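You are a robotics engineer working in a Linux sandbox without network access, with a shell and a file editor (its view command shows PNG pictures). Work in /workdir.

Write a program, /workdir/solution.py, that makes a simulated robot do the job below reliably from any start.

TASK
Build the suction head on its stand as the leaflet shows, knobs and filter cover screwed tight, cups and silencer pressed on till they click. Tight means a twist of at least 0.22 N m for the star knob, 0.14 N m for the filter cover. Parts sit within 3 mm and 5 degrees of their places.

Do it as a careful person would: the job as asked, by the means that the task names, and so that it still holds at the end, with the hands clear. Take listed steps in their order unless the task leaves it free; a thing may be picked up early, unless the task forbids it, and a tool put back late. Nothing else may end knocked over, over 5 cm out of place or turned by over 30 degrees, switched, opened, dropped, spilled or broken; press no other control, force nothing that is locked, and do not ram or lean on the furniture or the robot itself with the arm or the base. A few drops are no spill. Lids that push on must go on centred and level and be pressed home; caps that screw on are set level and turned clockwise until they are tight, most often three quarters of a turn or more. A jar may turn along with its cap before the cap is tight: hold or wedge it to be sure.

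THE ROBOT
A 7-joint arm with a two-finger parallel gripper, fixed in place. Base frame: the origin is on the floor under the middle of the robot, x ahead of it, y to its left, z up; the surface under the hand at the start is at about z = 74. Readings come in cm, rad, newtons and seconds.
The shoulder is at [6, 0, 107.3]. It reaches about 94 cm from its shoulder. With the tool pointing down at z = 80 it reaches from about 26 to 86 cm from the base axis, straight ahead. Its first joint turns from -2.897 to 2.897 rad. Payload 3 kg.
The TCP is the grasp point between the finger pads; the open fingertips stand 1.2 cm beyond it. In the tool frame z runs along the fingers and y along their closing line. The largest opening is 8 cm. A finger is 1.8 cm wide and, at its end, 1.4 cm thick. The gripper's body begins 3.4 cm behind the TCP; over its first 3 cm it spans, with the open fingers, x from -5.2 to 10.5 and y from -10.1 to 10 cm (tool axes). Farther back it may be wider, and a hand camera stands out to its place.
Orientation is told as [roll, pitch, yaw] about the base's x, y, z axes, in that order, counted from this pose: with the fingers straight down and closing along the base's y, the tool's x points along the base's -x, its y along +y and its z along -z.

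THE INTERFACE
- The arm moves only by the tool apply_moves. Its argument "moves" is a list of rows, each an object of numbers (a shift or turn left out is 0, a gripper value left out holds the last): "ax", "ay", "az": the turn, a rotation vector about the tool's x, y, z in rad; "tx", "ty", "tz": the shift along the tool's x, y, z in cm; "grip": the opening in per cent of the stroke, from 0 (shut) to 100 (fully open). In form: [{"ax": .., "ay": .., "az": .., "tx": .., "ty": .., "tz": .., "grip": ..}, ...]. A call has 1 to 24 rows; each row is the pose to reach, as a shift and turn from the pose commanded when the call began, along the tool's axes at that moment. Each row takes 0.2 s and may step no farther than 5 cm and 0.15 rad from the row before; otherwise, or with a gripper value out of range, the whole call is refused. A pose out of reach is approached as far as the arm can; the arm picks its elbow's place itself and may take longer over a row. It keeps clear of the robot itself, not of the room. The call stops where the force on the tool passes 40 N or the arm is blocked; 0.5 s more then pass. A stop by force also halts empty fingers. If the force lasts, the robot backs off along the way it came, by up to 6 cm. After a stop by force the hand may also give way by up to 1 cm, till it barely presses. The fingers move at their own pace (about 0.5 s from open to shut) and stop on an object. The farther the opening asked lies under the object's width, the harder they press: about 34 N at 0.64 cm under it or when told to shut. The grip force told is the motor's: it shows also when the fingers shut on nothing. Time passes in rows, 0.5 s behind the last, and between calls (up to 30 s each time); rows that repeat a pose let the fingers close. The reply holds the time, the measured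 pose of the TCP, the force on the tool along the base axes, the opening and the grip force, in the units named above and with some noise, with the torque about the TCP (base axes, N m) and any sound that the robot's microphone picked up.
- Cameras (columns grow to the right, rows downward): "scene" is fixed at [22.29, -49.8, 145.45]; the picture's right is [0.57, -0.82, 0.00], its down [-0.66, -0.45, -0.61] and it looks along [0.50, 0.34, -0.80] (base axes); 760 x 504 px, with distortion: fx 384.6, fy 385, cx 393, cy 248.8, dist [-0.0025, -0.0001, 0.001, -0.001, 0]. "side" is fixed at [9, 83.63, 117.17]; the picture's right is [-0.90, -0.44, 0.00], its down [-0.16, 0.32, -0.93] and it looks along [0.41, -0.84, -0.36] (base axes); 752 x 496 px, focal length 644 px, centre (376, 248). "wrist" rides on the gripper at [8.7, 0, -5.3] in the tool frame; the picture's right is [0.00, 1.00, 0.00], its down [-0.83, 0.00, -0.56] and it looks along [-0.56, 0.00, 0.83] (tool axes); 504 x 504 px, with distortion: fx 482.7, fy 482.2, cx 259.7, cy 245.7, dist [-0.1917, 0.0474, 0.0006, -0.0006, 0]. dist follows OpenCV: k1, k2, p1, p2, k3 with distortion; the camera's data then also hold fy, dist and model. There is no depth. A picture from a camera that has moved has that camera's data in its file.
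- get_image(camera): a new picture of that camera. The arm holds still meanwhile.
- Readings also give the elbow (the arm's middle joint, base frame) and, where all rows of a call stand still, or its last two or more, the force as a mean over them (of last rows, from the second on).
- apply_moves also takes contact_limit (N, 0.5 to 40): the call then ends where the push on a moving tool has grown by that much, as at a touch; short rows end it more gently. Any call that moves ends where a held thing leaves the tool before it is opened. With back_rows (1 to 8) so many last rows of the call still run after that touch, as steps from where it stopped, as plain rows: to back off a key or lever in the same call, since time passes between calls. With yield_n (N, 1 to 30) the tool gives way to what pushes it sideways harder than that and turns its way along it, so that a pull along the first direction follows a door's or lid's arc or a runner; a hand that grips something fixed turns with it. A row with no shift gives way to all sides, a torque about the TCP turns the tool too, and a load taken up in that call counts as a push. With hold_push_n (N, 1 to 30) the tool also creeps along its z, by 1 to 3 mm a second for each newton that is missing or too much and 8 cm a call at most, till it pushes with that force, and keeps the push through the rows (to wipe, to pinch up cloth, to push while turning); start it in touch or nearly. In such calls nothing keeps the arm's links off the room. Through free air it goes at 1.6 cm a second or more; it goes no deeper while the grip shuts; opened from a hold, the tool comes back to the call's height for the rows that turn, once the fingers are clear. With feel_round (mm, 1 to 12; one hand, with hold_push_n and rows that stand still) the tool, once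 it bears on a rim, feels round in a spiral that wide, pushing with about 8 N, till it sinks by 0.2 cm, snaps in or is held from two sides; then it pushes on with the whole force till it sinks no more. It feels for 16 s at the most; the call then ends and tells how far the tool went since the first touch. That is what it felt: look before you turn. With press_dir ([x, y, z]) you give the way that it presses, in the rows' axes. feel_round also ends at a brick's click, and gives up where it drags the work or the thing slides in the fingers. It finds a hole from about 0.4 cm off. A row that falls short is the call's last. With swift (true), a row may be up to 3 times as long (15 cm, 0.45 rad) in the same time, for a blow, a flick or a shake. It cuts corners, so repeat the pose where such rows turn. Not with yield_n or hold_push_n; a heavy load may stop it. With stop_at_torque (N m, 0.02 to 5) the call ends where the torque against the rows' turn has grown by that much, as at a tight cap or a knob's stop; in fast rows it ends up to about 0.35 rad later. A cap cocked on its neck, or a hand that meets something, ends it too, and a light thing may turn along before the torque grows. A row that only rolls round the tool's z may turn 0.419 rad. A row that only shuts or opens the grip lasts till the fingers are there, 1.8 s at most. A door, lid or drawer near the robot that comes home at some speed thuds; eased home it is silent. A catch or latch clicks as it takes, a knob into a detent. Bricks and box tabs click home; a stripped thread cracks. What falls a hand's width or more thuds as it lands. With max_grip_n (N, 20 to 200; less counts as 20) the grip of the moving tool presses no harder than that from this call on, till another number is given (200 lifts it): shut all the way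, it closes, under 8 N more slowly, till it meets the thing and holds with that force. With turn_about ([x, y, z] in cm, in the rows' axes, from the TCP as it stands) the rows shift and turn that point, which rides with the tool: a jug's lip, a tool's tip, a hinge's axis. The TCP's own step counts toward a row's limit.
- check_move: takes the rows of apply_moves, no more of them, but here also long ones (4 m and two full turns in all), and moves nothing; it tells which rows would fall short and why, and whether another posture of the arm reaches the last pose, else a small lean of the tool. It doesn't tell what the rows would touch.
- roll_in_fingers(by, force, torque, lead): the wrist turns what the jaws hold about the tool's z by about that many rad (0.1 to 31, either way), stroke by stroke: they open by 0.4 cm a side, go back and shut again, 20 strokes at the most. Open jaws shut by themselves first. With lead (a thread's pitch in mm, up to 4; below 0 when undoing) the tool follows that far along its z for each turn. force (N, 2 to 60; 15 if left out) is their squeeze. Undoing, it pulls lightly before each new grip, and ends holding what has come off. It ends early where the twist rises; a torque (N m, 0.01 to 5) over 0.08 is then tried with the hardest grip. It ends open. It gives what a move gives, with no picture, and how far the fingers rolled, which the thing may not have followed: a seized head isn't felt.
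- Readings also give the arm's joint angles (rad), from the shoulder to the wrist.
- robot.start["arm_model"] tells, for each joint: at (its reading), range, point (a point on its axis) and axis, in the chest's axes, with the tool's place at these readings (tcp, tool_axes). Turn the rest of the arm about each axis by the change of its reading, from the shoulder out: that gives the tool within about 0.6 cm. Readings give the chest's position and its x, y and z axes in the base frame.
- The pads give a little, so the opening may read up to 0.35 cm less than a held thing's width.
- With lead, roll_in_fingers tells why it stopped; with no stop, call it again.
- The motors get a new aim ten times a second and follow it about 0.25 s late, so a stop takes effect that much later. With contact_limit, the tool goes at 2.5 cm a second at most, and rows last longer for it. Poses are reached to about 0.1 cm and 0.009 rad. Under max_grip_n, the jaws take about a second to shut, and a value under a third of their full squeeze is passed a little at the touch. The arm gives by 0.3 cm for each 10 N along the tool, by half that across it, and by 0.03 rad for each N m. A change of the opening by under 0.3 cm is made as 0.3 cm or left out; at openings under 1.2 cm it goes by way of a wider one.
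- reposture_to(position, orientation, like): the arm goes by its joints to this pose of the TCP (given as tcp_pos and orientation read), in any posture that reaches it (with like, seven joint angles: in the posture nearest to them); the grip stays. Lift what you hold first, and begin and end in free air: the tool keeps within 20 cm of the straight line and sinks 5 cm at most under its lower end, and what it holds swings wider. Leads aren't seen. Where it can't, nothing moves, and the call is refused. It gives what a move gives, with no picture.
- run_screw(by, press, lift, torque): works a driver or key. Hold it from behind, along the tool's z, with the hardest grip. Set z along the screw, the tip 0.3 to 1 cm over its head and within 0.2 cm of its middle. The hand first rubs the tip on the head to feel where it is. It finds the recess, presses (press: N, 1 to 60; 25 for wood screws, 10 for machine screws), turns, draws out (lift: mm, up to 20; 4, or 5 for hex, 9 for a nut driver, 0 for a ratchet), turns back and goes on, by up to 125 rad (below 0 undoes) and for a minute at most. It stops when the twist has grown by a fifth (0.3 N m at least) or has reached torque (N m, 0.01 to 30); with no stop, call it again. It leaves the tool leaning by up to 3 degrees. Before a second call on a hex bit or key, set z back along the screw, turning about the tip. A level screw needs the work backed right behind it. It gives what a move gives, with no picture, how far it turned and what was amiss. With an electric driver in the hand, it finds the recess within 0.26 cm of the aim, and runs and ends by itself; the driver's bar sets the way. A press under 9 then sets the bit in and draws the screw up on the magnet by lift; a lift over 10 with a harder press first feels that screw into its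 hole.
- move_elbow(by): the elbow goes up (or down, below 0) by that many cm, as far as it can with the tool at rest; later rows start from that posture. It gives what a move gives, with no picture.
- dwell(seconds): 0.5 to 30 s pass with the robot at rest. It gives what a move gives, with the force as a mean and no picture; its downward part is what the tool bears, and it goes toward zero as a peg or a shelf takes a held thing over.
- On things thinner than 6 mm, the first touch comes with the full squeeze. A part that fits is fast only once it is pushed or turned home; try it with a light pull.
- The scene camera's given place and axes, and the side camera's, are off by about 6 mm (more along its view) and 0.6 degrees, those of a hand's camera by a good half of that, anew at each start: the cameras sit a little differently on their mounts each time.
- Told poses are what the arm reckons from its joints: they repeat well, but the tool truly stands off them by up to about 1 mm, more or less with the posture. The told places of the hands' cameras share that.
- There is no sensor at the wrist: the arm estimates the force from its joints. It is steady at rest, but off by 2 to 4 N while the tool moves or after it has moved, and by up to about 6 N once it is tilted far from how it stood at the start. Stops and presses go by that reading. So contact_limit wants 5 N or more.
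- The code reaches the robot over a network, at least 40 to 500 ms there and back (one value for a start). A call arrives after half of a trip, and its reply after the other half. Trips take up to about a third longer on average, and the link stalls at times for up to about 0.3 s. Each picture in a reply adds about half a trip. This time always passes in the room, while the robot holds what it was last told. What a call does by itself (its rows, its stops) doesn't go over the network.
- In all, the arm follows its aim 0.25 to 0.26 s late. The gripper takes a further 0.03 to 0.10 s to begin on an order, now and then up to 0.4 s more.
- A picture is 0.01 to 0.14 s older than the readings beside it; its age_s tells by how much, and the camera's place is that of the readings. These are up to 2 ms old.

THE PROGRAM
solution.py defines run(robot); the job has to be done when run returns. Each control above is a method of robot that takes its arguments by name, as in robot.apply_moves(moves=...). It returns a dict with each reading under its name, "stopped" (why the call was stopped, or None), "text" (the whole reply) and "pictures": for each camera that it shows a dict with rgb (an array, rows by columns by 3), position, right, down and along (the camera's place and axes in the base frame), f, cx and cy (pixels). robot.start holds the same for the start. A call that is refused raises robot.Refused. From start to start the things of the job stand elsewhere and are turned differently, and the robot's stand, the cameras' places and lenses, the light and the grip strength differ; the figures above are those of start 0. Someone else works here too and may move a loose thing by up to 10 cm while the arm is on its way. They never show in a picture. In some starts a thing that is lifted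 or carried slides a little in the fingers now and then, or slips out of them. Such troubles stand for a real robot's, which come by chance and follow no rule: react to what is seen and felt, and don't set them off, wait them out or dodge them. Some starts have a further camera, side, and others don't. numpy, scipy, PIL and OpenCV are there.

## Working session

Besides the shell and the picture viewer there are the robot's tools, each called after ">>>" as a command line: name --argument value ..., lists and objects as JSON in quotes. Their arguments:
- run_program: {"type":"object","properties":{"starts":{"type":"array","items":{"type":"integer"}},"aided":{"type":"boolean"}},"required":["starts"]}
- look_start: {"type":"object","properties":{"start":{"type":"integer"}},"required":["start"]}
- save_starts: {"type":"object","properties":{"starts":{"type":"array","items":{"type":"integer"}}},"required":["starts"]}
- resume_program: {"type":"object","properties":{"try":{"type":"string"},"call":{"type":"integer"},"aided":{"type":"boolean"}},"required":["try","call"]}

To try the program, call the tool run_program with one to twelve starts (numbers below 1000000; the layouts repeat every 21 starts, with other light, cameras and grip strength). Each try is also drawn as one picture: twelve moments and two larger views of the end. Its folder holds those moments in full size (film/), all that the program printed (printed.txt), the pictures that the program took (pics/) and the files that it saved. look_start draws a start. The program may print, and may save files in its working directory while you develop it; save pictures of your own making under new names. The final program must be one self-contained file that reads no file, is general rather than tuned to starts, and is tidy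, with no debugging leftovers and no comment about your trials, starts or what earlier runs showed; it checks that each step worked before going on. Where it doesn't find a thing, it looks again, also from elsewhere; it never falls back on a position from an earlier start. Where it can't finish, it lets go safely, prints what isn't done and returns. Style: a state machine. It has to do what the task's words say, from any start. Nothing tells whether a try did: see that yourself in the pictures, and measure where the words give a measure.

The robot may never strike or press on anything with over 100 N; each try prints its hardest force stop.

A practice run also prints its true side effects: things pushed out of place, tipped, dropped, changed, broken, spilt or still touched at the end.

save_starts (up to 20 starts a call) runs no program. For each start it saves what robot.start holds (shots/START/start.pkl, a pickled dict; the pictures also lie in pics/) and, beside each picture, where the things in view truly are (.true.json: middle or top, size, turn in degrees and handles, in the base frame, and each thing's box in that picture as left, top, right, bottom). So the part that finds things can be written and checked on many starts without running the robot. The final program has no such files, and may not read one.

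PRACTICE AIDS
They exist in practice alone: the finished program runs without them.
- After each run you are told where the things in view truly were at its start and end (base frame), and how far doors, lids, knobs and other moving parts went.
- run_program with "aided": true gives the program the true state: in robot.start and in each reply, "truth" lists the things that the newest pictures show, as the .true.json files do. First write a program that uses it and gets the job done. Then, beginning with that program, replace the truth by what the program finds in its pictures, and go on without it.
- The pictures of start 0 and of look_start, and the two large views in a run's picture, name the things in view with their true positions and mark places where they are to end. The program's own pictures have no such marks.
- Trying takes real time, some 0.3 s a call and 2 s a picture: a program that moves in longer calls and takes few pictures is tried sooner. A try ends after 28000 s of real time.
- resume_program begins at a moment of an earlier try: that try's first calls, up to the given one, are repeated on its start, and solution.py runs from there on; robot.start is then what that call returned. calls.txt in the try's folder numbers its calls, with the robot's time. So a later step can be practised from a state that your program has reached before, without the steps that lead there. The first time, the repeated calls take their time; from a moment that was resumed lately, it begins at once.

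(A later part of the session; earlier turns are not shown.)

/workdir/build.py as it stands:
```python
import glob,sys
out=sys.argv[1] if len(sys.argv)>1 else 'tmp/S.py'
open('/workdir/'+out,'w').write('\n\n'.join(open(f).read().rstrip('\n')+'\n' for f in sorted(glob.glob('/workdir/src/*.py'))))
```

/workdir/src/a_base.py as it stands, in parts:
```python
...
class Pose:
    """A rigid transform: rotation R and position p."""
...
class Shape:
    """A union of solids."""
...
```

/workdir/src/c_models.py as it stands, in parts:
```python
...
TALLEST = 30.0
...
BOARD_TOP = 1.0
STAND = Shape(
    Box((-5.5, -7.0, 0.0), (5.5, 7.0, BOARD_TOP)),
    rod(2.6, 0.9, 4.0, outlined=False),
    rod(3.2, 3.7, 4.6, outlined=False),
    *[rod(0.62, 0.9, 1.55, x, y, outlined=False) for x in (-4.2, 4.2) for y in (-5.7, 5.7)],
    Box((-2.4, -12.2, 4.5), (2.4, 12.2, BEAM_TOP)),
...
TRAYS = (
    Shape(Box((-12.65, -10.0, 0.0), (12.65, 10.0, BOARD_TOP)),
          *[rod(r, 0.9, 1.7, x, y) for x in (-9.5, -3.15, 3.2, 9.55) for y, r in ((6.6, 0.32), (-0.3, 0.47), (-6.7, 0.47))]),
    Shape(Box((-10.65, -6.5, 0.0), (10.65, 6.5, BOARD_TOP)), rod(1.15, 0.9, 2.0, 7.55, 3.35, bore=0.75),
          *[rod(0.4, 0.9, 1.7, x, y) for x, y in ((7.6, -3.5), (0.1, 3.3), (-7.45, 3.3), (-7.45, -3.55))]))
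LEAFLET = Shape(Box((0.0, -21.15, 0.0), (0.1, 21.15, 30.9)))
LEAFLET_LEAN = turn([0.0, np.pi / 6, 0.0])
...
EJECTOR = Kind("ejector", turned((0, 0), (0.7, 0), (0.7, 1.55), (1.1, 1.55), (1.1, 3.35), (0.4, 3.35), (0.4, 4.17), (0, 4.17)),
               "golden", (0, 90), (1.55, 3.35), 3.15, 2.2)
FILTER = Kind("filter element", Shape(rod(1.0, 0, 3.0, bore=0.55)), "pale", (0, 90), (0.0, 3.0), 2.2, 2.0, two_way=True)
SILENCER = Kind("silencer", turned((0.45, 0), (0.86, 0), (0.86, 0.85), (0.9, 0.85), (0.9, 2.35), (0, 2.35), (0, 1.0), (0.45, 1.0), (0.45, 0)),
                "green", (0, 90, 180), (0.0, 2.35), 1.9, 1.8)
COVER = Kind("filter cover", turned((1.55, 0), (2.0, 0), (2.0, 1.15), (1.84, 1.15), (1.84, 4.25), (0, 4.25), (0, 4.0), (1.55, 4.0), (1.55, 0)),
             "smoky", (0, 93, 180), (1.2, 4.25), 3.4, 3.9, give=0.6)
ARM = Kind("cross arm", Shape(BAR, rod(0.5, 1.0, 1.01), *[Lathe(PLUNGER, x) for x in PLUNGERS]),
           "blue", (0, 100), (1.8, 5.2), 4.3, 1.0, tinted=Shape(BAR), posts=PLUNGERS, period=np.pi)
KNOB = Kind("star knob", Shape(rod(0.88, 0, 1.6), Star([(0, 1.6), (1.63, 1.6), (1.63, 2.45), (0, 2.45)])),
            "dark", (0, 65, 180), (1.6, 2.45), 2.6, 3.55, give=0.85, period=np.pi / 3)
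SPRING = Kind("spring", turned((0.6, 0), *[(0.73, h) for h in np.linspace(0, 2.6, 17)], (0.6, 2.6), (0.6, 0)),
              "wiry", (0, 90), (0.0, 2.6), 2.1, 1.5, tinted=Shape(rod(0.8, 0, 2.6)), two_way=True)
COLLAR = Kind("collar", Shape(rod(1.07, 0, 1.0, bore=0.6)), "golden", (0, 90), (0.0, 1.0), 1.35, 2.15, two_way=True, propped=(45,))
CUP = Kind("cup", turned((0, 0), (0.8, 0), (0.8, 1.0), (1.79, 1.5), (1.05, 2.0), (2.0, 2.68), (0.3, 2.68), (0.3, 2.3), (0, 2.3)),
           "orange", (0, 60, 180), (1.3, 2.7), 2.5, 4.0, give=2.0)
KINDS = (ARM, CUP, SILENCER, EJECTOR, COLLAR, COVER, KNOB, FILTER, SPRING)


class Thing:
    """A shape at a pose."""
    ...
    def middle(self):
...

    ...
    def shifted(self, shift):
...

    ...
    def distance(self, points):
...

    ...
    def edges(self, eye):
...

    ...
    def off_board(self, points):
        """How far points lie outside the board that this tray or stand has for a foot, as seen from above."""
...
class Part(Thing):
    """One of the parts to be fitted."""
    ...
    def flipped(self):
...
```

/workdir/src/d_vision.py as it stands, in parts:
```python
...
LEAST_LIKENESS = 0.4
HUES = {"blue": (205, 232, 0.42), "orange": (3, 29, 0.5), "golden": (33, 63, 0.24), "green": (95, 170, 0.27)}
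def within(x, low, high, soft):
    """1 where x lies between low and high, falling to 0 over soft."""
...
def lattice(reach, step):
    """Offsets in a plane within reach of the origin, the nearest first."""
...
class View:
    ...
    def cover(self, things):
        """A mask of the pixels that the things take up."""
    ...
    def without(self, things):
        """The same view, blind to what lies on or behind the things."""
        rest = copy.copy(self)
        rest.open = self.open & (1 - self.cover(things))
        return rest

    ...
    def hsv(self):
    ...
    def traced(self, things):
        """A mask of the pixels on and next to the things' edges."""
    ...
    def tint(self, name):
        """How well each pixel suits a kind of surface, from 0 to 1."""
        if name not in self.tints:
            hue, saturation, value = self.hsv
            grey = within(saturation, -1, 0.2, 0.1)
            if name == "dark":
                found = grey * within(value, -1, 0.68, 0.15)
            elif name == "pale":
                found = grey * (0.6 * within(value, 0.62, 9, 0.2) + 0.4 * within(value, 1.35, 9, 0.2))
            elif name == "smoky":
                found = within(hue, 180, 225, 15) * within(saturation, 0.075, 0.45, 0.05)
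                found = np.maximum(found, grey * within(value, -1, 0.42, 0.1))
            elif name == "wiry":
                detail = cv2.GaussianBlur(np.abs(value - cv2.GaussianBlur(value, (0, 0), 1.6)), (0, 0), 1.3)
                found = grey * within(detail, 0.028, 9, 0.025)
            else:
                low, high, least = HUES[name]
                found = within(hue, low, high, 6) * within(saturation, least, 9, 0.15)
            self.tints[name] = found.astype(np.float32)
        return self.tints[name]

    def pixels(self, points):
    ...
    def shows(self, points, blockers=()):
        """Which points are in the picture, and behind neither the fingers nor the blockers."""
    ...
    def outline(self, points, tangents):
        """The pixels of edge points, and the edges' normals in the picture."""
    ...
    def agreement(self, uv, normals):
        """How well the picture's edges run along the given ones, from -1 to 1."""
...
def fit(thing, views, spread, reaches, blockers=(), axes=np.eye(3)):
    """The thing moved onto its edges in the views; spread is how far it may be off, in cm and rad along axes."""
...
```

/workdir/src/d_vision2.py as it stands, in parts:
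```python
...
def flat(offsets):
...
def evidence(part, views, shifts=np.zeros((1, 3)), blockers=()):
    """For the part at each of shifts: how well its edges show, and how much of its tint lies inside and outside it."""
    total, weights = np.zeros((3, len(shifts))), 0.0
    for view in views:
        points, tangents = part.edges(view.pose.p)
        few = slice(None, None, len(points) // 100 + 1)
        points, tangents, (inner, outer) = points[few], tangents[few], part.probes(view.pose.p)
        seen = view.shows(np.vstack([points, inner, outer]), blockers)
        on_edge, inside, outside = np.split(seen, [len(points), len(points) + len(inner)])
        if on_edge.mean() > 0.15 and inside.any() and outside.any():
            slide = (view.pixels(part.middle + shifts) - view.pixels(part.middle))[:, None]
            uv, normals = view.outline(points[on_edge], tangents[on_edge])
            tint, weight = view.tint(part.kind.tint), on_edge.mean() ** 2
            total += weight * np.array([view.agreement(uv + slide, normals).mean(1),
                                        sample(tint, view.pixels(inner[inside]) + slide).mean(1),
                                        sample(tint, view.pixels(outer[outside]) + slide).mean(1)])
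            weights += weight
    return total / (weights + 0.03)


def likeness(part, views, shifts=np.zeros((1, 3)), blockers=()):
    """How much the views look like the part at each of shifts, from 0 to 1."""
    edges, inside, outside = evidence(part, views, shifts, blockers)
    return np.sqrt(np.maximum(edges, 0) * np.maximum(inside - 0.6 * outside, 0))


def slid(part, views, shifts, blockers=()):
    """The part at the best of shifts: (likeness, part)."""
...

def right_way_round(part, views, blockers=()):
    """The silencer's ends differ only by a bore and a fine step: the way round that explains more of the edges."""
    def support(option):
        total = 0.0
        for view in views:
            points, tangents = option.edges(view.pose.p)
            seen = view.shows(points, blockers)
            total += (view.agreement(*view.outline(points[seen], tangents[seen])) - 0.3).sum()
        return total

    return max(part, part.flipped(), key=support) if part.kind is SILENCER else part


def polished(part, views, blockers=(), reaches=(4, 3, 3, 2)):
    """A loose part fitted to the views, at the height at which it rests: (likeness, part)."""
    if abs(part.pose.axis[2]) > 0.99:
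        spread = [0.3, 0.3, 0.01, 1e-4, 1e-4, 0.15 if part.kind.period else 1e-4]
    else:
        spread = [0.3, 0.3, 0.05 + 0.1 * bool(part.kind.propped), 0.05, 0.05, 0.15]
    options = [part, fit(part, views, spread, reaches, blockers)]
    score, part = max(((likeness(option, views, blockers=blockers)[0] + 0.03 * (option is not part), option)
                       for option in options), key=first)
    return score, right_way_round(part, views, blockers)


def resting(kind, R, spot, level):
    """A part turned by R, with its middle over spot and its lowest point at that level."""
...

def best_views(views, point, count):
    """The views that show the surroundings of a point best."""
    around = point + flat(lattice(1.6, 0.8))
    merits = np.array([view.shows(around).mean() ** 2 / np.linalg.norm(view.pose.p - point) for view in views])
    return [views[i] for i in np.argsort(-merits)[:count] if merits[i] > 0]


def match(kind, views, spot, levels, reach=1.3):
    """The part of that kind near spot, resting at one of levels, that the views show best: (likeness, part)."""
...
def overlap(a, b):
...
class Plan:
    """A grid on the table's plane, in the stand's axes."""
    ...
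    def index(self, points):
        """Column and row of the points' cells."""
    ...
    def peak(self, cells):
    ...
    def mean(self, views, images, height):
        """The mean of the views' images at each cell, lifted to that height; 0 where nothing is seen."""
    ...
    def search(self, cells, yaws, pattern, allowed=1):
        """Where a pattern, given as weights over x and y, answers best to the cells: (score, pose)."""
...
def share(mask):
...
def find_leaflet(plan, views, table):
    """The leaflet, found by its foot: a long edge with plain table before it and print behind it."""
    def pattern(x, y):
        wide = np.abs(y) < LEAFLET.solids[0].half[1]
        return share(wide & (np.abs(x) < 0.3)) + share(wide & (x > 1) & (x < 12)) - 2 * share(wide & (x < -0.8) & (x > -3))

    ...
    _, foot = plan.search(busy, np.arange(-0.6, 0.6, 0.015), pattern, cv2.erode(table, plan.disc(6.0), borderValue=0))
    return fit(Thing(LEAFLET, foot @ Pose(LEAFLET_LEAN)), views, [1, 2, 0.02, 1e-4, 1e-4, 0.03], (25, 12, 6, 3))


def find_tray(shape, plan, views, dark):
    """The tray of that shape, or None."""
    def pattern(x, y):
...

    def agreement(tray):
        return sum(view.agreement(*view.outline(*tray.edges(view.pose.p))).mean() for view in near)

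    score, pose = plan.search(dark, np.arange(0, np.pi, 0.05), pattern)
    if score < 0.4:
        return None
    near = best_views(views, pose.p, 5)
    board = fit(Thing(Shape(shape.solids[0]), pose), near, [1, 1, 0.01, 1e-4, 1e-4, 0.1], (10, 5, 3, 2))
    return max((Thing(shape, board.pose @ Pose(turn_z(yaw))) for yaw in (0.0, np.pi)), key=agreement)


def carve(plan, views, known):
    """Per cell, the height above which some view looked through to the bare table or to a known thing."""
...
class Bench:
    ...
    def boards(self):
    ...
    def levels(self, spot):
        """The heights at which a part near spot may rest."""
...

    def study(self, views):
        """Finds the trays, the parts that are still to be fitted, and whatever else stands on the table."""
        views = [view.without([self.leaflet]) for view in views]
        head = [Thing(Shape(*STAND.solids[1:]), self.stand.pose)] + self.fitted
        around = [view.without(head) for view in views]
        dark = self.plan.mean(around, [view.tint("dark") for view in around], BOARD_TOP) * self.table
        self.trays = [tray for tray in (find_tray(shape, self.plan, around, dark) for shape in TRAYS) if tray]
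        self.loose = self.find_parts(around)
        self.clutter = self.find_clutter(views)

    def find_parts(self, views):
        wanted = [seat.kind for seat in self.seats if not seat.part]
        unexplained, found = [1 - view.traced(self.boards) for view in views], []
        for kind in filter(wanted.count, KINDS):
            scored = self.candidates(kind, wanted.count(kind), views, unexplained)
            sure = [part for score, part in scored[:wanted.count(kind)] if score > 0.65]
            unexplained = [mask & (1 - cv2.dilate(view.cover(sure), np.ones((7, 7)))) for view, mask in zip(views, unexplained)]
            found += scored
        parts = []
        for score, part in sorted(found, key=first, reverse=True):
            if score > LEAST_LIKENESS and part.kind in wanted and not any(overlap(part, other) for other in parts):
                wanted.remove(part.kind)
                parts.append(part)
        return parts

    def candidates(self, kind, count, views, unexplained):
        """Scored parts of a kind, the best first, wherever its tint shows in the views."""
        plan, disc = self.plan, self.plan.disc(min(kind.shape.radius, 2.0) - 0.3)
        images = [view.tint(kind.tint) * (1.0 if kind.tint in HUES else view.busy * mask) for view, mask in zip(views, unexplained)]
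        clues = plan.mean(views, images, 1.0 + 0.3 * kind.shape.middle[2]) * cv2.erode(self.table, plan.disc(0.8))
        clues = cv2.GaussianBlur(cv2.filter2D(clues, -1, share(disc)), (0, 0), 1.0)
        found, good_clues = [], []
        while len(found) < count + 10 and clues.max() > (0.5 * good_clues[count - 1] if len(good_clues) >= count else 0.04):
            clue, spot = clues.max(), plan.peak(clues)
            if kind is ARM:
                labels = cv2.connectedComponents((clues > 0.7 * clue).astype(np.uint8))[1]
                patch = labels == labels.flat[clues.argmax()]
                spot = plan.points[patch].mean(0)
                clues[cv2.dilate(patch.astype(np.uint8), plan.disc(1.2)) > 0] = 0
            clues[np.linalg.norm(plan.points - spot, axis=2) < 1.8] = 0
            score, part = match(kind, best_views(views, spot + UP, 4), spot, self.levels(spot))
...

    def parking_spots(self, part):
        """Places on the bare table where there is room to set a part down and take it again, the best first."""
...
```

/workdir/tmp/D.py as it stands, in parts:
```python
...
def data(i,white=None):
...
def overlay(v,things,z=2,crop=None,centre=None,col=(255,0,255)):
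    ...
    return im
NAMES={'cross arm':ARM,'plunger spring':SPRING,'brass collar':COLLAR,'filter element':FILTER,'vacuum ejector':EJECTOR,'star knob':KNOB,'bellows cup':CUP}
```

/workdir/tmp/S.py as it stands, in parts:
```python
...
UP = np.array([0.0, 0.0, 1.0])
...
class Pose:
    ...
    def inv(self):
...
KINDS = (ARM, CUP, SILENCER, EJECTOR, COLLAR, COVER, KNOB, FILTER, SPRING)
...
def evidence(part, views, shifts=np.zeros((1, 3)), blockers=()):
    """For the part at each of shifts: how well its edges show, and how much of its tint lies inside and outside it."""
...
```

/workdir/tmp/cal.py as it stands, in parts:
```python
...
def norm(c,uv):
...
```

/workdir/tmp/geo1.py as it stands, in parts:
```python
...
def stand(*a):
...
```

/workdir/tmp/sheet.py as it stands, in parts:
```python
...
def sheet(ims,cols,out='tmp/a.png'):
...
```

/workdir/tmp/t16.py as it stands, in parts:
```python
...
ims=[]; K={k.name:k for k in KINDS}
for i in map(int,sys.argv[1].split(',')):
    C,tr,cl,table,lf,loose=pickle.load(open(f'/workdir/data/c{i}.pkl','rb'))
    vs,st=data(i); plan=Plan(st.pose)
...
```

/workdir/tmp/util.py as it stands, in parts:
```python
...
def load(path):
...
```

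View /workdir/tmp/a.png

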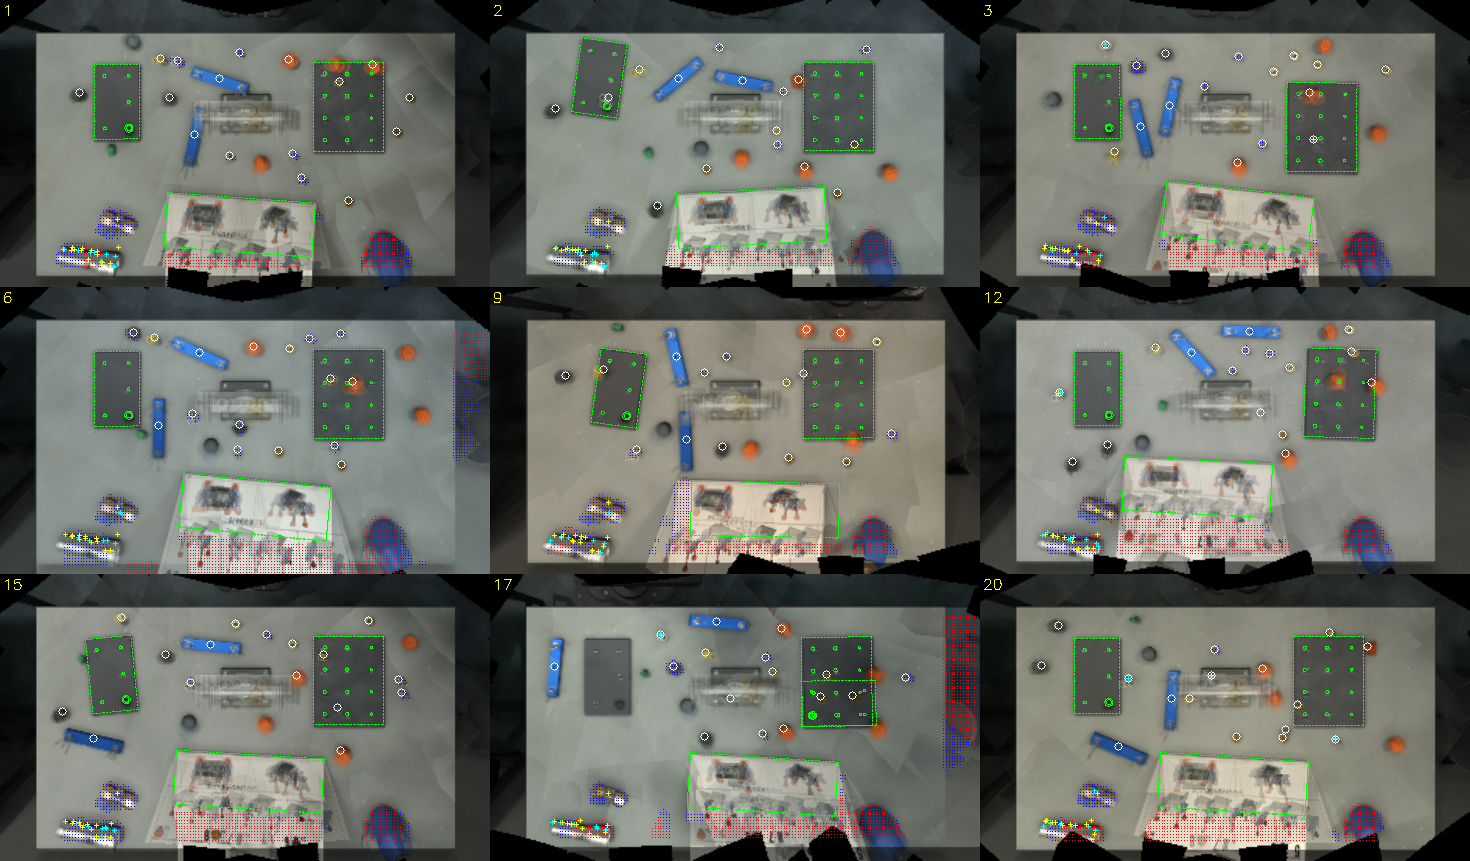

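```bash
cd /workdir; python3 - <<'E'
p='src/d_vision.py'; s=open(p).read()
s=s.replace("found = grey * within(value, -1, 0.68, 0.15)","found = grey * within(value, -1, 0.8, 0.45)")
s=s.replace("found = grey * (0.6 * within(value, 0.62, 9, 0.2) + 0.4 * within(value, 1.35, 9, 0.2))","found = grey * (0.15 + 0.85 * within(value / cv2.blur(value, (71, 71)), 1.15, 9, 0.2))")
open(p,'w').write(s)
p='src/d_vision2.py'; s=open(p).read()
s=s.replace("return np.sqrt(np.maximum(edges, 0) * np.maximum(inside - 0.6 * outside, 0))","return np.maximum(edges, 0) ** 0.7 * np.maximum(inside - 0.6 * outside, 0) ** 0.3")
s=s.replace('''def best_views(views''','''def outline_score(thing, views):
    """How much of a thing's edges the views bear out."""
    total = 0.0
    for view in views:
        points, tangents = thing.edges(view.pose.p)
        seen = view.shows(points)
        total += (view.agreement(*view.outline(points[seen], tangents[seen])) - 0.3).sum()
    return total


def best_views(views''')
a=s.index("def right_way_round"); b=s.index("def polished")
s=s[:a]+s[b:]
s=s.replace("    return score, right_way_round(part, views, blockers)\n","""    if part.kind is SILENCER:
        part = max(part, part.flipped(), key=lambda end: outline_score(end, views))
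    return score, part
""")
s=s.replace('''    return fit(Thing(LEAFLET, foot @ Pose(LEAFLET_LEAN)), views, [1, 2, 0.02, 1e-4, 1e-4, 0.03], (25, 12, 6, 3))''',
'''    leaflet = fit(Thing(LEAFLET, foot @ Pose(LEAFLET_LEAN)), views, [1, 1, 0.02, 1e-4, 1e-4, 0.03], (12, 6, 3))
    return max((leaflet.shifted(aside * leaflet.pose.R[:, 1]) for aside in np.arange(-8, 8, 0.15)),
               key=lambda option: outline_score(option, views))''')
s=s.replace('''    def agreement(tray):
        return sum(view.agreement(*view.outline(*tray.edges(view.pose.p))).mean() for view in near)

''','')
s=s.replace("for yaw in (0.0, np.pi)), key=agreement)","for yaw in (0.0, np.pi)), key=lambda tray: outline_score(tray, near))")
s=s.replace('''def find_tray(shape, plan, views, dark):
    """The tray of that shape, or None."""''','''def find_tray(shape, plan, views, dark, allowed):
    """The tray of that shape, where the plan is darker than round about; or None."""''')
s=s.replace('''    score, pose = plan.search(dark, np.arange(0, np.pi, 0.05), pattern)
    if score < 0.4:''','''    score, pose = plan.search(dark, np.arange(0, np.pi, 0.05), pattern, allowed)
    if score < 0.2:''')
a=s.index("    def study(self"); b=s.index("    def parking_spots")
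s=s[:a]+'''    def study(self, views):
        """Finds the trays, the parts that are still to be fitted, and whatever else stands on the table."""
        views = [view.without([self.leaflet]) for view in views]
        around = [view.without([Thing(Shape(*STAND.solids[1:]), self.stand.pose)] + self.fitted) for view in views]
        self.trays, self.loose = [], []
        self.find_trays(around)
        self.find_parts((ARM, CUP), around, np.zeros(self.table.shape))
        _, labels, stats, _ = cv2.connectedComponentsWithStats((self.clutter_heights(views) > 0).astype(np.uint8))
        bulky = (labels > 0) & (stats[labels, 4] * Plan.CELL ** 2 > 35.0)
        self.find_parts((SILENCER, EJECTOR, COLLAR, COVER, KNOB, FILTER, SPRING), around,
                        cv2.dilate(bulky.astype(np.uint8), self.plan.disc(0.8)))
        solid = self.clutter_heights(views)[::2, ::2, None] >= np.arange(1.0, TALLEST, 0.8)
        row, column, layer = np.nonzero(solid & ~ndimage.binary_erosion(solid))
        self.clutter = self.plan.points[2 * row, 2 * column] + np.outer(1.0 + 0.8 * layer, UP)

    def find_trays(self, views):
        dark = self.plan.mean(views, [-np.log(np.clip(view.hsv[2], 0.4, 1.5)) for view in views], BOARD_TOP)
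        allowed = cv2.erode(self.table, self.plan.disc(5.0))
        for shape in TRAYS:
            allowed[self.boards[-1].off_board(self.plan.points) < 4.0] = 0
            self.trays += filter(None, [find_tray(shape, self.plan, views, dark, allowed)])

    def find_parts(self, kinds, views, doubtful):
        """Adds the missing parts of these kinds to the loose ones; doubtful are the cells that bulky things take up."""
        wanted = [seat.kind for seat in self.seats if not seat.part]
        unexplained, sure, found = [1 - view.traced(self.boards) for view in views], self.loose, []
        for kind in filter(wanted.count, kinds):
            unexplained = [mask & (1 - cv2.dilate(view.cover(sure), np.ones((7, 7)))) for view, mask in zip(views, unexplained)]
            scored = self.candidates(kind, wanted.count(kind), views, unexplained, doubtful)
            sure = [part for score, part in scored[:wanted.count(kind)] if score > 0.65]
            found += scored
        for score, part in sorted(found, key=first, reverse=True):
            if score > LEAST_LIKENESS and part.kind in wanted and not any(overlap(part, other) for other in self.loose):
                wanted.remove(part.kind)
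                self.loose.append(part)

    def candidates(self, kind, count, views, unexplained, doubtful):
        """Scored parts of a kind, the best first, wherever its tint shows in the views."""
        plan, disc = self.plan, self.plan.disc(min(kind.shape.radius, 2.0) - 0.3)
        images = [view.tint(kind.tint) * (1.0 if kind.tint in HUES else view.busy * mask) for view, mask in zip(views, unexplained)]
        clues = plan.mean(views, images, 1.0 + 0.3 * kind.shape.middle[2]) * cv2.erode(self.table, plan.disc(0.8))
        clues = cv2.GaussianBlur(cv2.filter2D(clues * (1 - 0.85 * doubtful), -1, share(disc)), (0, 0), 1.0)
        found, good_clues = [], []
        while len(found) < count + 10 and clues.max() > (0.5 * good_clues[count - 1] if len(good_clues) >= count else 0.02):
            clue, spot, doubt = clues.max(), plan.peak(clues), doubtful.flat[clues.argmax()]
            if kind is ARM:
                labels = cv2.connectedComponents((clues > 0.7 * clue).astype(np.uint8))[1]
                patch = labels == labels.flat[clues.argmax()]
                spot = plan.points[patch].mean(0)
                clues[cv2.dilate(patch.astype(np.uint8), plan.disc(1.2)) > 0] = 0
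            clues[np.linalg.norm(plan.points - spot, axis=2) < 1.8] = 0
            score, part = match(kind, best_views(views, spot + UP, 4), spot, self.levels(spot))
            found.append((score - 0.15 * doubt, part))
            if found[-1][0] > 0.55 and not any(overlap(part, other) for _, other in found[:-1]):
                good_clues.append(clue)
                clues[part.distance(plan.points + UP) < 1.0] = 0
        return sorted(found, key=first, reverse=True)

    def clutter_heights(self, views):
        """Per cell, the height of whatever stands on the table and is not known otherwise."""
        plan = self.plan
        heights = carve(plan, views, self.boards + self.fitted + self.loose) * cv2.erode(self.table, plan.disc(2.0))
        face = self.leaflet.pose.inv(plan.points)
        heights[(np.abs(face[..., 1]) < LEAFLET.solids[0].half[1] + 0.5) & (face[..., 0] > -1.0) & (face[..., 2] < 8.5)] = 0
        for thing in [self.stand] + self.loose:
            heights[thing.distance(plan.points + UP) < 1.5] = 0
        return cv2.morphologyEx(heights, cv2.MORPH_OPEN, plan.disc(0.8))

'''+s[b:]
open(p,'w').write(s)
p='src/c_models.py'; s=open(p).read()
s=s.replace("KINDS = (ARM, CUP, SILENCER, EJECTOR, COLLAR, COVER, KNOB, FILTER, SPRING)\n","")
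open(p,'w').write(s)
p='tmp/D.py'; s=open(p).read()
s+="KINDS = (ARM, CUP, SILENCER, EJECTOR, COLLAR, COVER, KNOB, FILTER, SPRING)\n"
open(p,'w').write(s)
E
python3 build.py; cd tmp; export OMP_NUM_THREADS=1 OPENBLAS_NUM_THREADS=1; (python3 t10.py 1 3 5 7 9 11 13 15 17 19 21 & python3 t10.py 2 4 6 8 10 12 14 16 18 20; wait) | tr '\n' ';'; echo; python3 t11.py `seq 1 21`
```

```text
2 2 20 48 15s;1 2 20 68 18s;4 2 20 48 12s;3 2 20 55 14s;6 2 20 58 12s;5 2 20 48 13s;8 2 20 56 11s;7 2 19 62 16s;10 2 20 72 14s;9 2 20 63 16s;12 2 20 65 16s;11 2 20 71 17s;14 2 20 68 16s;13 2 20 53 13s;16 2 20 58 14s;15 2 20 51 14s;18 2 20 66 14s;17 2 20 57 17s;20 2 20 65 15s;19 2 20 57 15s;21 2 20 45 16s;
1: cro[87 86 |15] cup[96 95 94 94 |0] sil[76(t94) |0] eje[93 |0] col[91 90 89 89 |0] fil[65 |30] sta[85 81 |36] fil[74 |33] spr[78 70 59 48 |42] 
2: cro[88 88 |15] cup[94 89 89 81(t58/59) |0] sil[75(t92) |0] eje[93 |0] col[94 91 89 89 |0] fil[65 |30] sta[85 83 |39] fil[88 |0] spr[81 73 73 69 |51] 
3: cro[88 82 |16] cup[95 92 92 92 |0] sil[67(t92) |0] eje[92 |0] col[88 86 83 77 |20] fil[73 |28] sta[88 88 |30] fil[78 |0] spr[79 71 69 45(t91/90) |39] 
4: cro[89 89 |15] cup[96 94 92 88 |0] sil[82(t95) |0] eje[67(t92/91) |30] col[93 89 84 83 |0] fil[73 |30] sta[86 86 |23] fil[67 |33] spr[80 80 75 66 |37] 
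5: cro[92 90 |17] cup[96 94 94 91 |0] sil[90(t179) |0] eje[93 |0] col[94 94 93 87 |28] fil[69 |32] sta[88 70 |25] fil[68(t89/90) |0] spr[84 83 83 81 |10] 
6: cro[91 88 |16] cup[96 95 94 90 |0] sil[67(t91) |0] eje[95 |0] col[92 90 89 89 |0] fil[73 |28] sta[87 82 |34] fil[70 |32] spr[80 77 76 57 |39] 
7: cro[88 81 |15] cup[96 96 93 91 |0] sil[67(t87) |0] eje[93 |35] col[94 93 91 90 |0] fil[27(t93) |26] sta[84 82 |31] fil[76 |48] spr[77 77 74 65 |48] 
8: cro[85 83 |15] cup[93 90 90 89 |0] sil[67(t94) |0] eje[93 |0] col[93 87 85 77(t45/43) |0] fil[76 |27] sta[85 84 |32] fil[66 |35] spr[78 76 72 56 |49] 
9: cro[90 86 |14] cup[95 93 92 91 |40] sil[73 |0] eje[93 |0] col[95 92 91 87 |40] fil[76 |30] sta[88 84 |40] fil[66 |25] spr[77 77 74 69 |13] 
10: cro[90 88 |19] cup[96 93 93 93 |44] sil[63(t90) |0] eje[89 |32] col[92 91 90 88 |31] fil[79 |35] sta[84 84 |30] fil[66 |24] spr[79 68 63 52?(t90) |51] 
11: cro[89 85 |20] cup[95 94 92 89 |42] sil[90(t179) |0] eje[93 |0] col[92 91 90 90 |0] fil[71 |29] sta[81 78 |27] fil[64 |58] spr[77 75 73 60 |44] 
12: cro[85 76 |17] cup[94 93 92 89 |53] sil[60(t93) |0] eje[89 |0] col[91 89 81 80 |0] fil[64 |23] sta[82 81 |27] fil[63 |20] spr[70 68 62 59 |36] 
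13: cro[87 84(e0.3) |16] cup[95 93 92 90 |0] sil[65(t87) |0] eje[91 |0] col[92 91 90(e0.3) 90 |0] fil[74 |27] sta[87 87 |36] fil[73 |25] spr[73 69(e0.4) 66 49 |48] 
14: cro[92 84 |16] cup[93 93 92 90 |0] sil[67(t94) |0] eje[72(t91/91) |0] col[92 92 76(t47/45) 76(t47/45) |0] fil[60 |32] sta[88 82 |35] fil[68 |46] spr[83 67 61? 60 |41] 
15: cro[90 88 |16] cup[96 95 92 89 |0] sil[63 |0] eje[96 |0] col[96 94 93 91 |0] fil[74 |21] sta[89 87 |20] fil[69 |32] spr[83 71 66 62 |9] 
16: cro[90 90 |15] cup[96 93 91 85(t56/56) |0] sil[92(t179) |0] eje[92 |0] col[96 93 88 83 |0] fil[76 |24] sta[85 77 |31] fil[80 |32] spr[85 80 76 69 |51] 
17: cro[89 84 |21] cup[92 92 90 89 |65] sil[93(t179) |0] eje[92 |0] col[92 91 91 89 |0] fil[69 |22] sta[81 80 |38] fil[70 |23] spr[80 73 68 49? |49] 
18: cro[90 89 |18] cup[92 92 91 91 |0] sil[45(t84) |37] eje[91 |0] col[94 91 86 85 |0] fil[73 |43] sta[82 75 |41] fil[77 |28] spr[70 68 53 41(t88/90) |36] 
19: cro[92 89 |16] cup[96 95 95 95 |46] sil[94(t179) |0] eje[95 |0] col[93 93 92 92 |0] fil[78 |28] sta[87 74 |19] fil[71 |16] spr[81 78 74 73 |9] 
20: cro[90 86 |15] cup[92 92 92 78(t59/60) |0] sil[93(t179) |0] eje[71(t92/91) |0] col[91 88 85 77(t87/90) |0] fil[67 |27] sta[84 84 |38] fil[69 |21] spr[79 77 64 53(t88/90) |51] 
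21: cro[88 88 |17] cup[95 92 92 91 |0] sil[74(t91) |0] eje[93 |0] col[93 92 91 86 |0] fil[69 |23] sta[82 81 |35] fil[77 |24] spr[84 79 76 66 |0] 
```

```bash
cd /workdir/tmp; cat > t20.py <<'E'
from D import *
K={k.name:k for k in KINDS}; ims=[]
def show(i,name,pick):
    C=pickle.load(open(f'/workdir/data/c{i}.pkl','rb'))[0]; vs,st=data(i)
    C=sorted((c for c in C if c[1]==name),key=first,reverse=True); s,n,R,p,_,_=C[pick]; P=Part(K[name],Pose(R,p))
    bv=best_views(vs,P.middle,4); print(i,name,round(s,2),evidence(P,bv).ravel(),st.pose.inv(p),int(np.degrees(P.tilt)))
    for v,th in ((bv[0],[]),(bv[0],[P]),(bv[1],[P])):
        im=overlay(v,th,2,160,P.middle); cv2.putText(im,'%d %s'%(i,name[:4]),(2,12),0,.4,(0,255,255)); ims.append(im)
for a in ((7,'filter cover',0),(9,'silencer',0),(15,'silencer',0),(18,'silencer',0),(10,'silencer',0),(3,'spring',3),(18,'spring',3),(14,'spring',2),(14,'spring',4),(10,'spring',3),(10,'spring',4),(17,'spring',3),(17,'spring',4),(1,'spring',3),(13,'spring',3),(13,'spring',4),(11,'filter element',1),(16,'spring',4)): show(*a)
sheet(ims,9,'/workdir/tmp/a.png')
E
python3 t20.py; python3 t16.py 7,9,10,14,17,18; cp a.png b.png; python3 t20.py >/dev/null
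```

```text
7 filter cover 0.36 [0.29 0.26 0.01] [ 16.25 -10.38   0.  ] 0
9 silencer 0.74 [0.72 0.76 0.12] [-20.48 -32.7   -0.  ] 0
15 silencer 0.64 [0.57 0.86 0.24] [ -7.8  -45.58   0.  ] 0
18 silencer 0.45 [0.33 0.95 0.04] [ 14.45 -28.74   0.81] 84
10 silencer 0.63 [0.52 0.98 0.02] [-22.94 -30.42   0.89] 90
3 spring 0.46 [0.38 0.75 0.09] [-8.59 -5.81  0.77] 88
18 spring 0.41 [0.2  0.58 0.23] [3.7  9.63 0.69] 88
14 spring 0.62 [0.12 0.86 0.35] [ 20.42 -15.58   0.  ] 0
14 spring 0.41 [0.33 0.91 0.02] [-17.78  22.76   0.73] 90
10 spring 0.52 [0.01 0.61 0.5 ] [31.86 30.34  0.73] 90
10 spring 0.52 [0.03 0.56 0.45] [34.66 30.44  0.73] 90
17 spring 0.49 [0.17 0.81 0.39] [ 19.44 -12.16   0.  ] 0
17 spring 0.49 [0.35 0.9  0.01] [-2.42 48.75 -0.  ] 0
1 spring 0.49 [0.35 0.91 0.06] [18.75 16.04 -0.  ] 0
13 spring 0.49 [0.37 0.82 0.03] [18.63 38.36  0.  ] 0
13 spring 0.48 [0.2  0.4  0.35] [20.72 21.81  0.65] 86
11 filter element 0.59 [0.56 0.9  0.21] [-22.78 -57.94   1.  ] 90Traceback (most recent call last):
  File "/workdir/tmp/t20.py", line 9, in <module>
    for a in ((7,'filter cover',0),(9,'silencer',0),(15,'silencer',0),(18,'silencer',0),(10,'silencer',0),(3,'spring',3),(18,'spring',3),(14,'spring',2),(14,'spring',4),(10,'spring',3),(10,'spring',4),(17,'spring',3),(17,'spring',4),(1,'spring',3),(13,'spring',3),(13,'spring',4),(11,'filter element',1),(16,'spring',4)): show(*a)
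                                                                                                                                                                                                                                                                                                                                  ~~~~^^^^
  File "/workdir/tmp/t20.py", line 7, in show
    for v,th in ((bv[0],[]),(bv[0],[P]),(bv[1],[P])):
                                         ~~^^^
IndexError: list index out of range
Traceback (most recent call last):
  File "/workdir/tmp/t20.py", line 9, in <module>
    for a in ((7,'filter cover',0),(9,'silencer',0),(15,'silencer',0),(18,'silencer',0),(10,'silencer',0),(3,'spring',3),(18,'spring',3),(14,'spring',2),(14,'spring',4),(10,'spring',3),(10,'spring',4),(17,'spring',3),(17,'spring',4),(1,'spring',3),(13,'spring',3),(13,'spring',4),(11,'filter element',1),(16,'spring',4)): show(*a)
                                                                                                                                                                                                                                                                                                                                  ~~~~^^^^
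  File "/workdir/tmp/t20.py", line 7, in show
    for v,th in ((bv[0],[]),(bv[0],[P]),(bv[1],[P])):
                                         ~~^^^
IndexError: list index out of range
```

View /workdir/tmp/a.png

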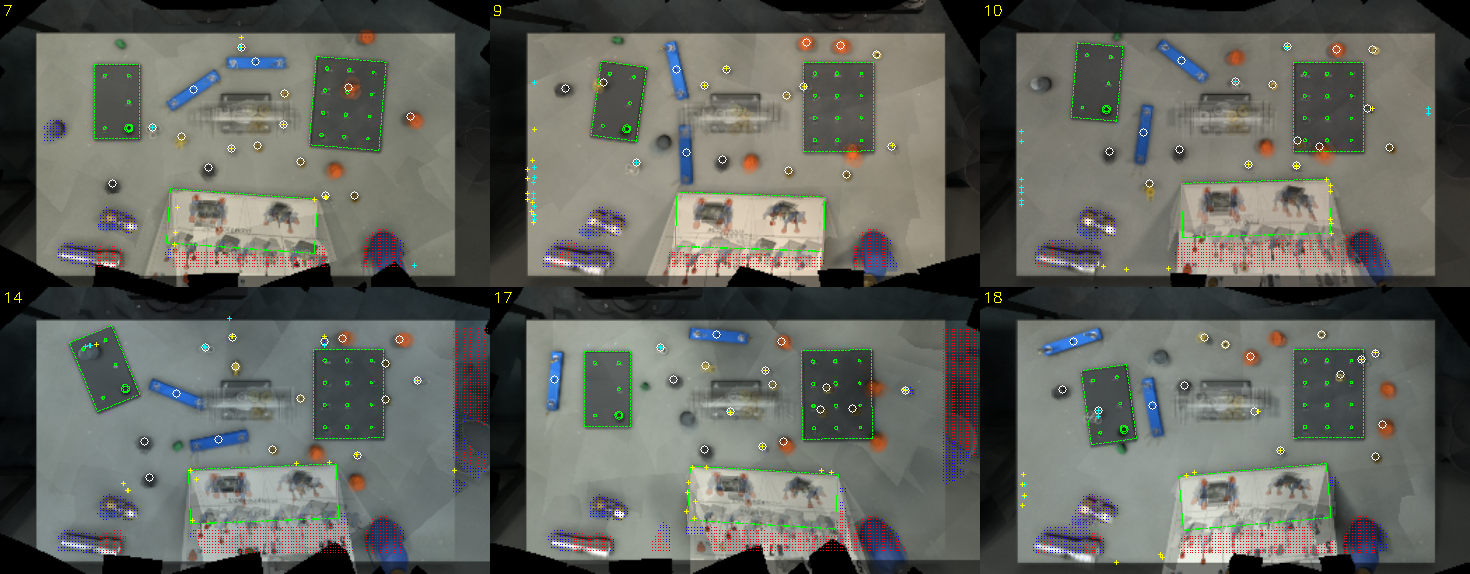

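View /workdir/tmp/b.png

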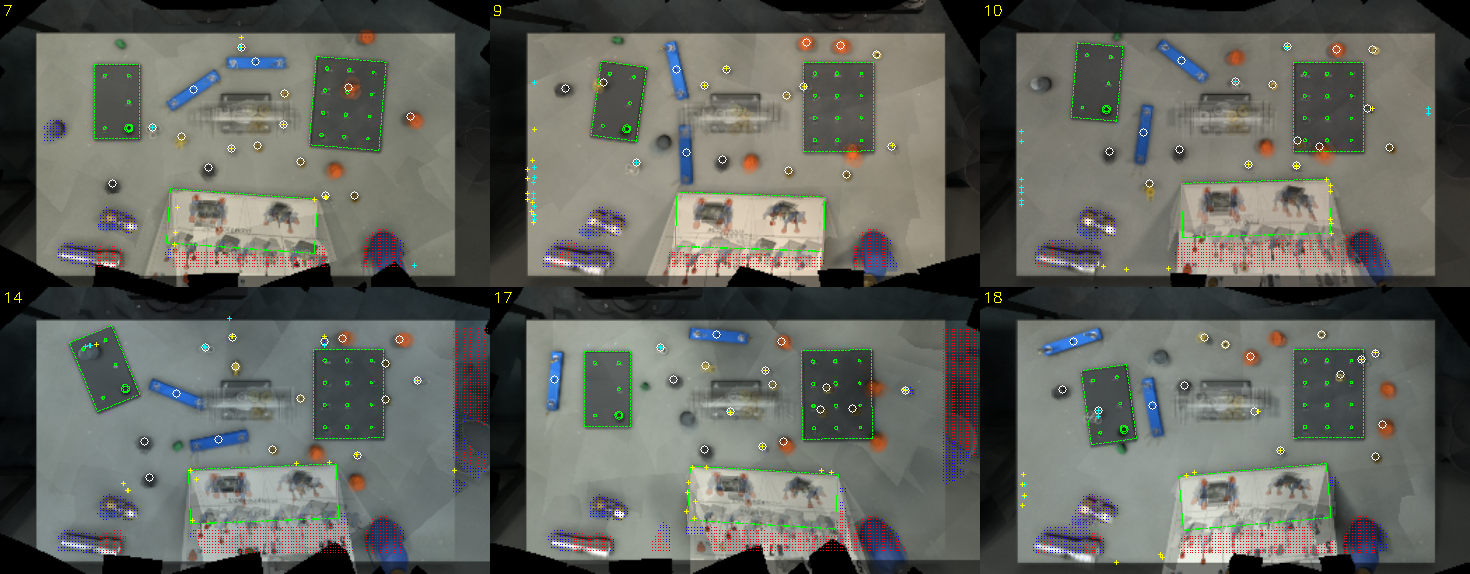

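```bash
cd /workdir; python3 - <<'E'
p='src/d_vision2.py'; s=open(p).read()
s=s.replace("return total / (weights + 0.03)","return total / (weights + 0.05 * len(views) + 0.01)")
open(p,'w').write(s)
p='src/d_vision.py'; s=open(p).read()
s=s.replace("rest.open = self.open & (1 - self.cover(things))","rest.open = self.open & cv2.erode(1 - self.cover(things), np.ones((5, 5)))")
open(p,'w').write(s)
p='tmp/t20.py'; s=open(p).read()
s=s.replace("(bv[1],[P])","(bv[min(1,len(bv)-1)],[P])")
s=s.replace("    for v,th in","    if i==7: P=resting(COVER,np.eye(3),st.pose([4.6,-54.6,0]),st.pose.p[2]); bv=best_views(vs,P.middle,4); P=slid(P,bv,flat(lattice(2,.1)))[1]; print(len(bv),evidence(P,bv).ravel(),[(v.hsv[0][tuple(v.pixels(P.middle)[::-1].astype(int))],v.hsv[1][tuple(v.pixels(P.middle)[::-1].astype(int))]) for v in bv[:1]])\n    for v,th in")
open(p,'w').write(s)
E
python3 build.py; cd tmp; python3 t20.py | head -2
```

```text
7 filter cover 0.36 [0.28 0.25 0.01] [ 16.25 -10.38   0.  ] 0
3 [0.66 0.43 0.07] [(np.float32(196.91408), np.float32(0.09765696))]
```

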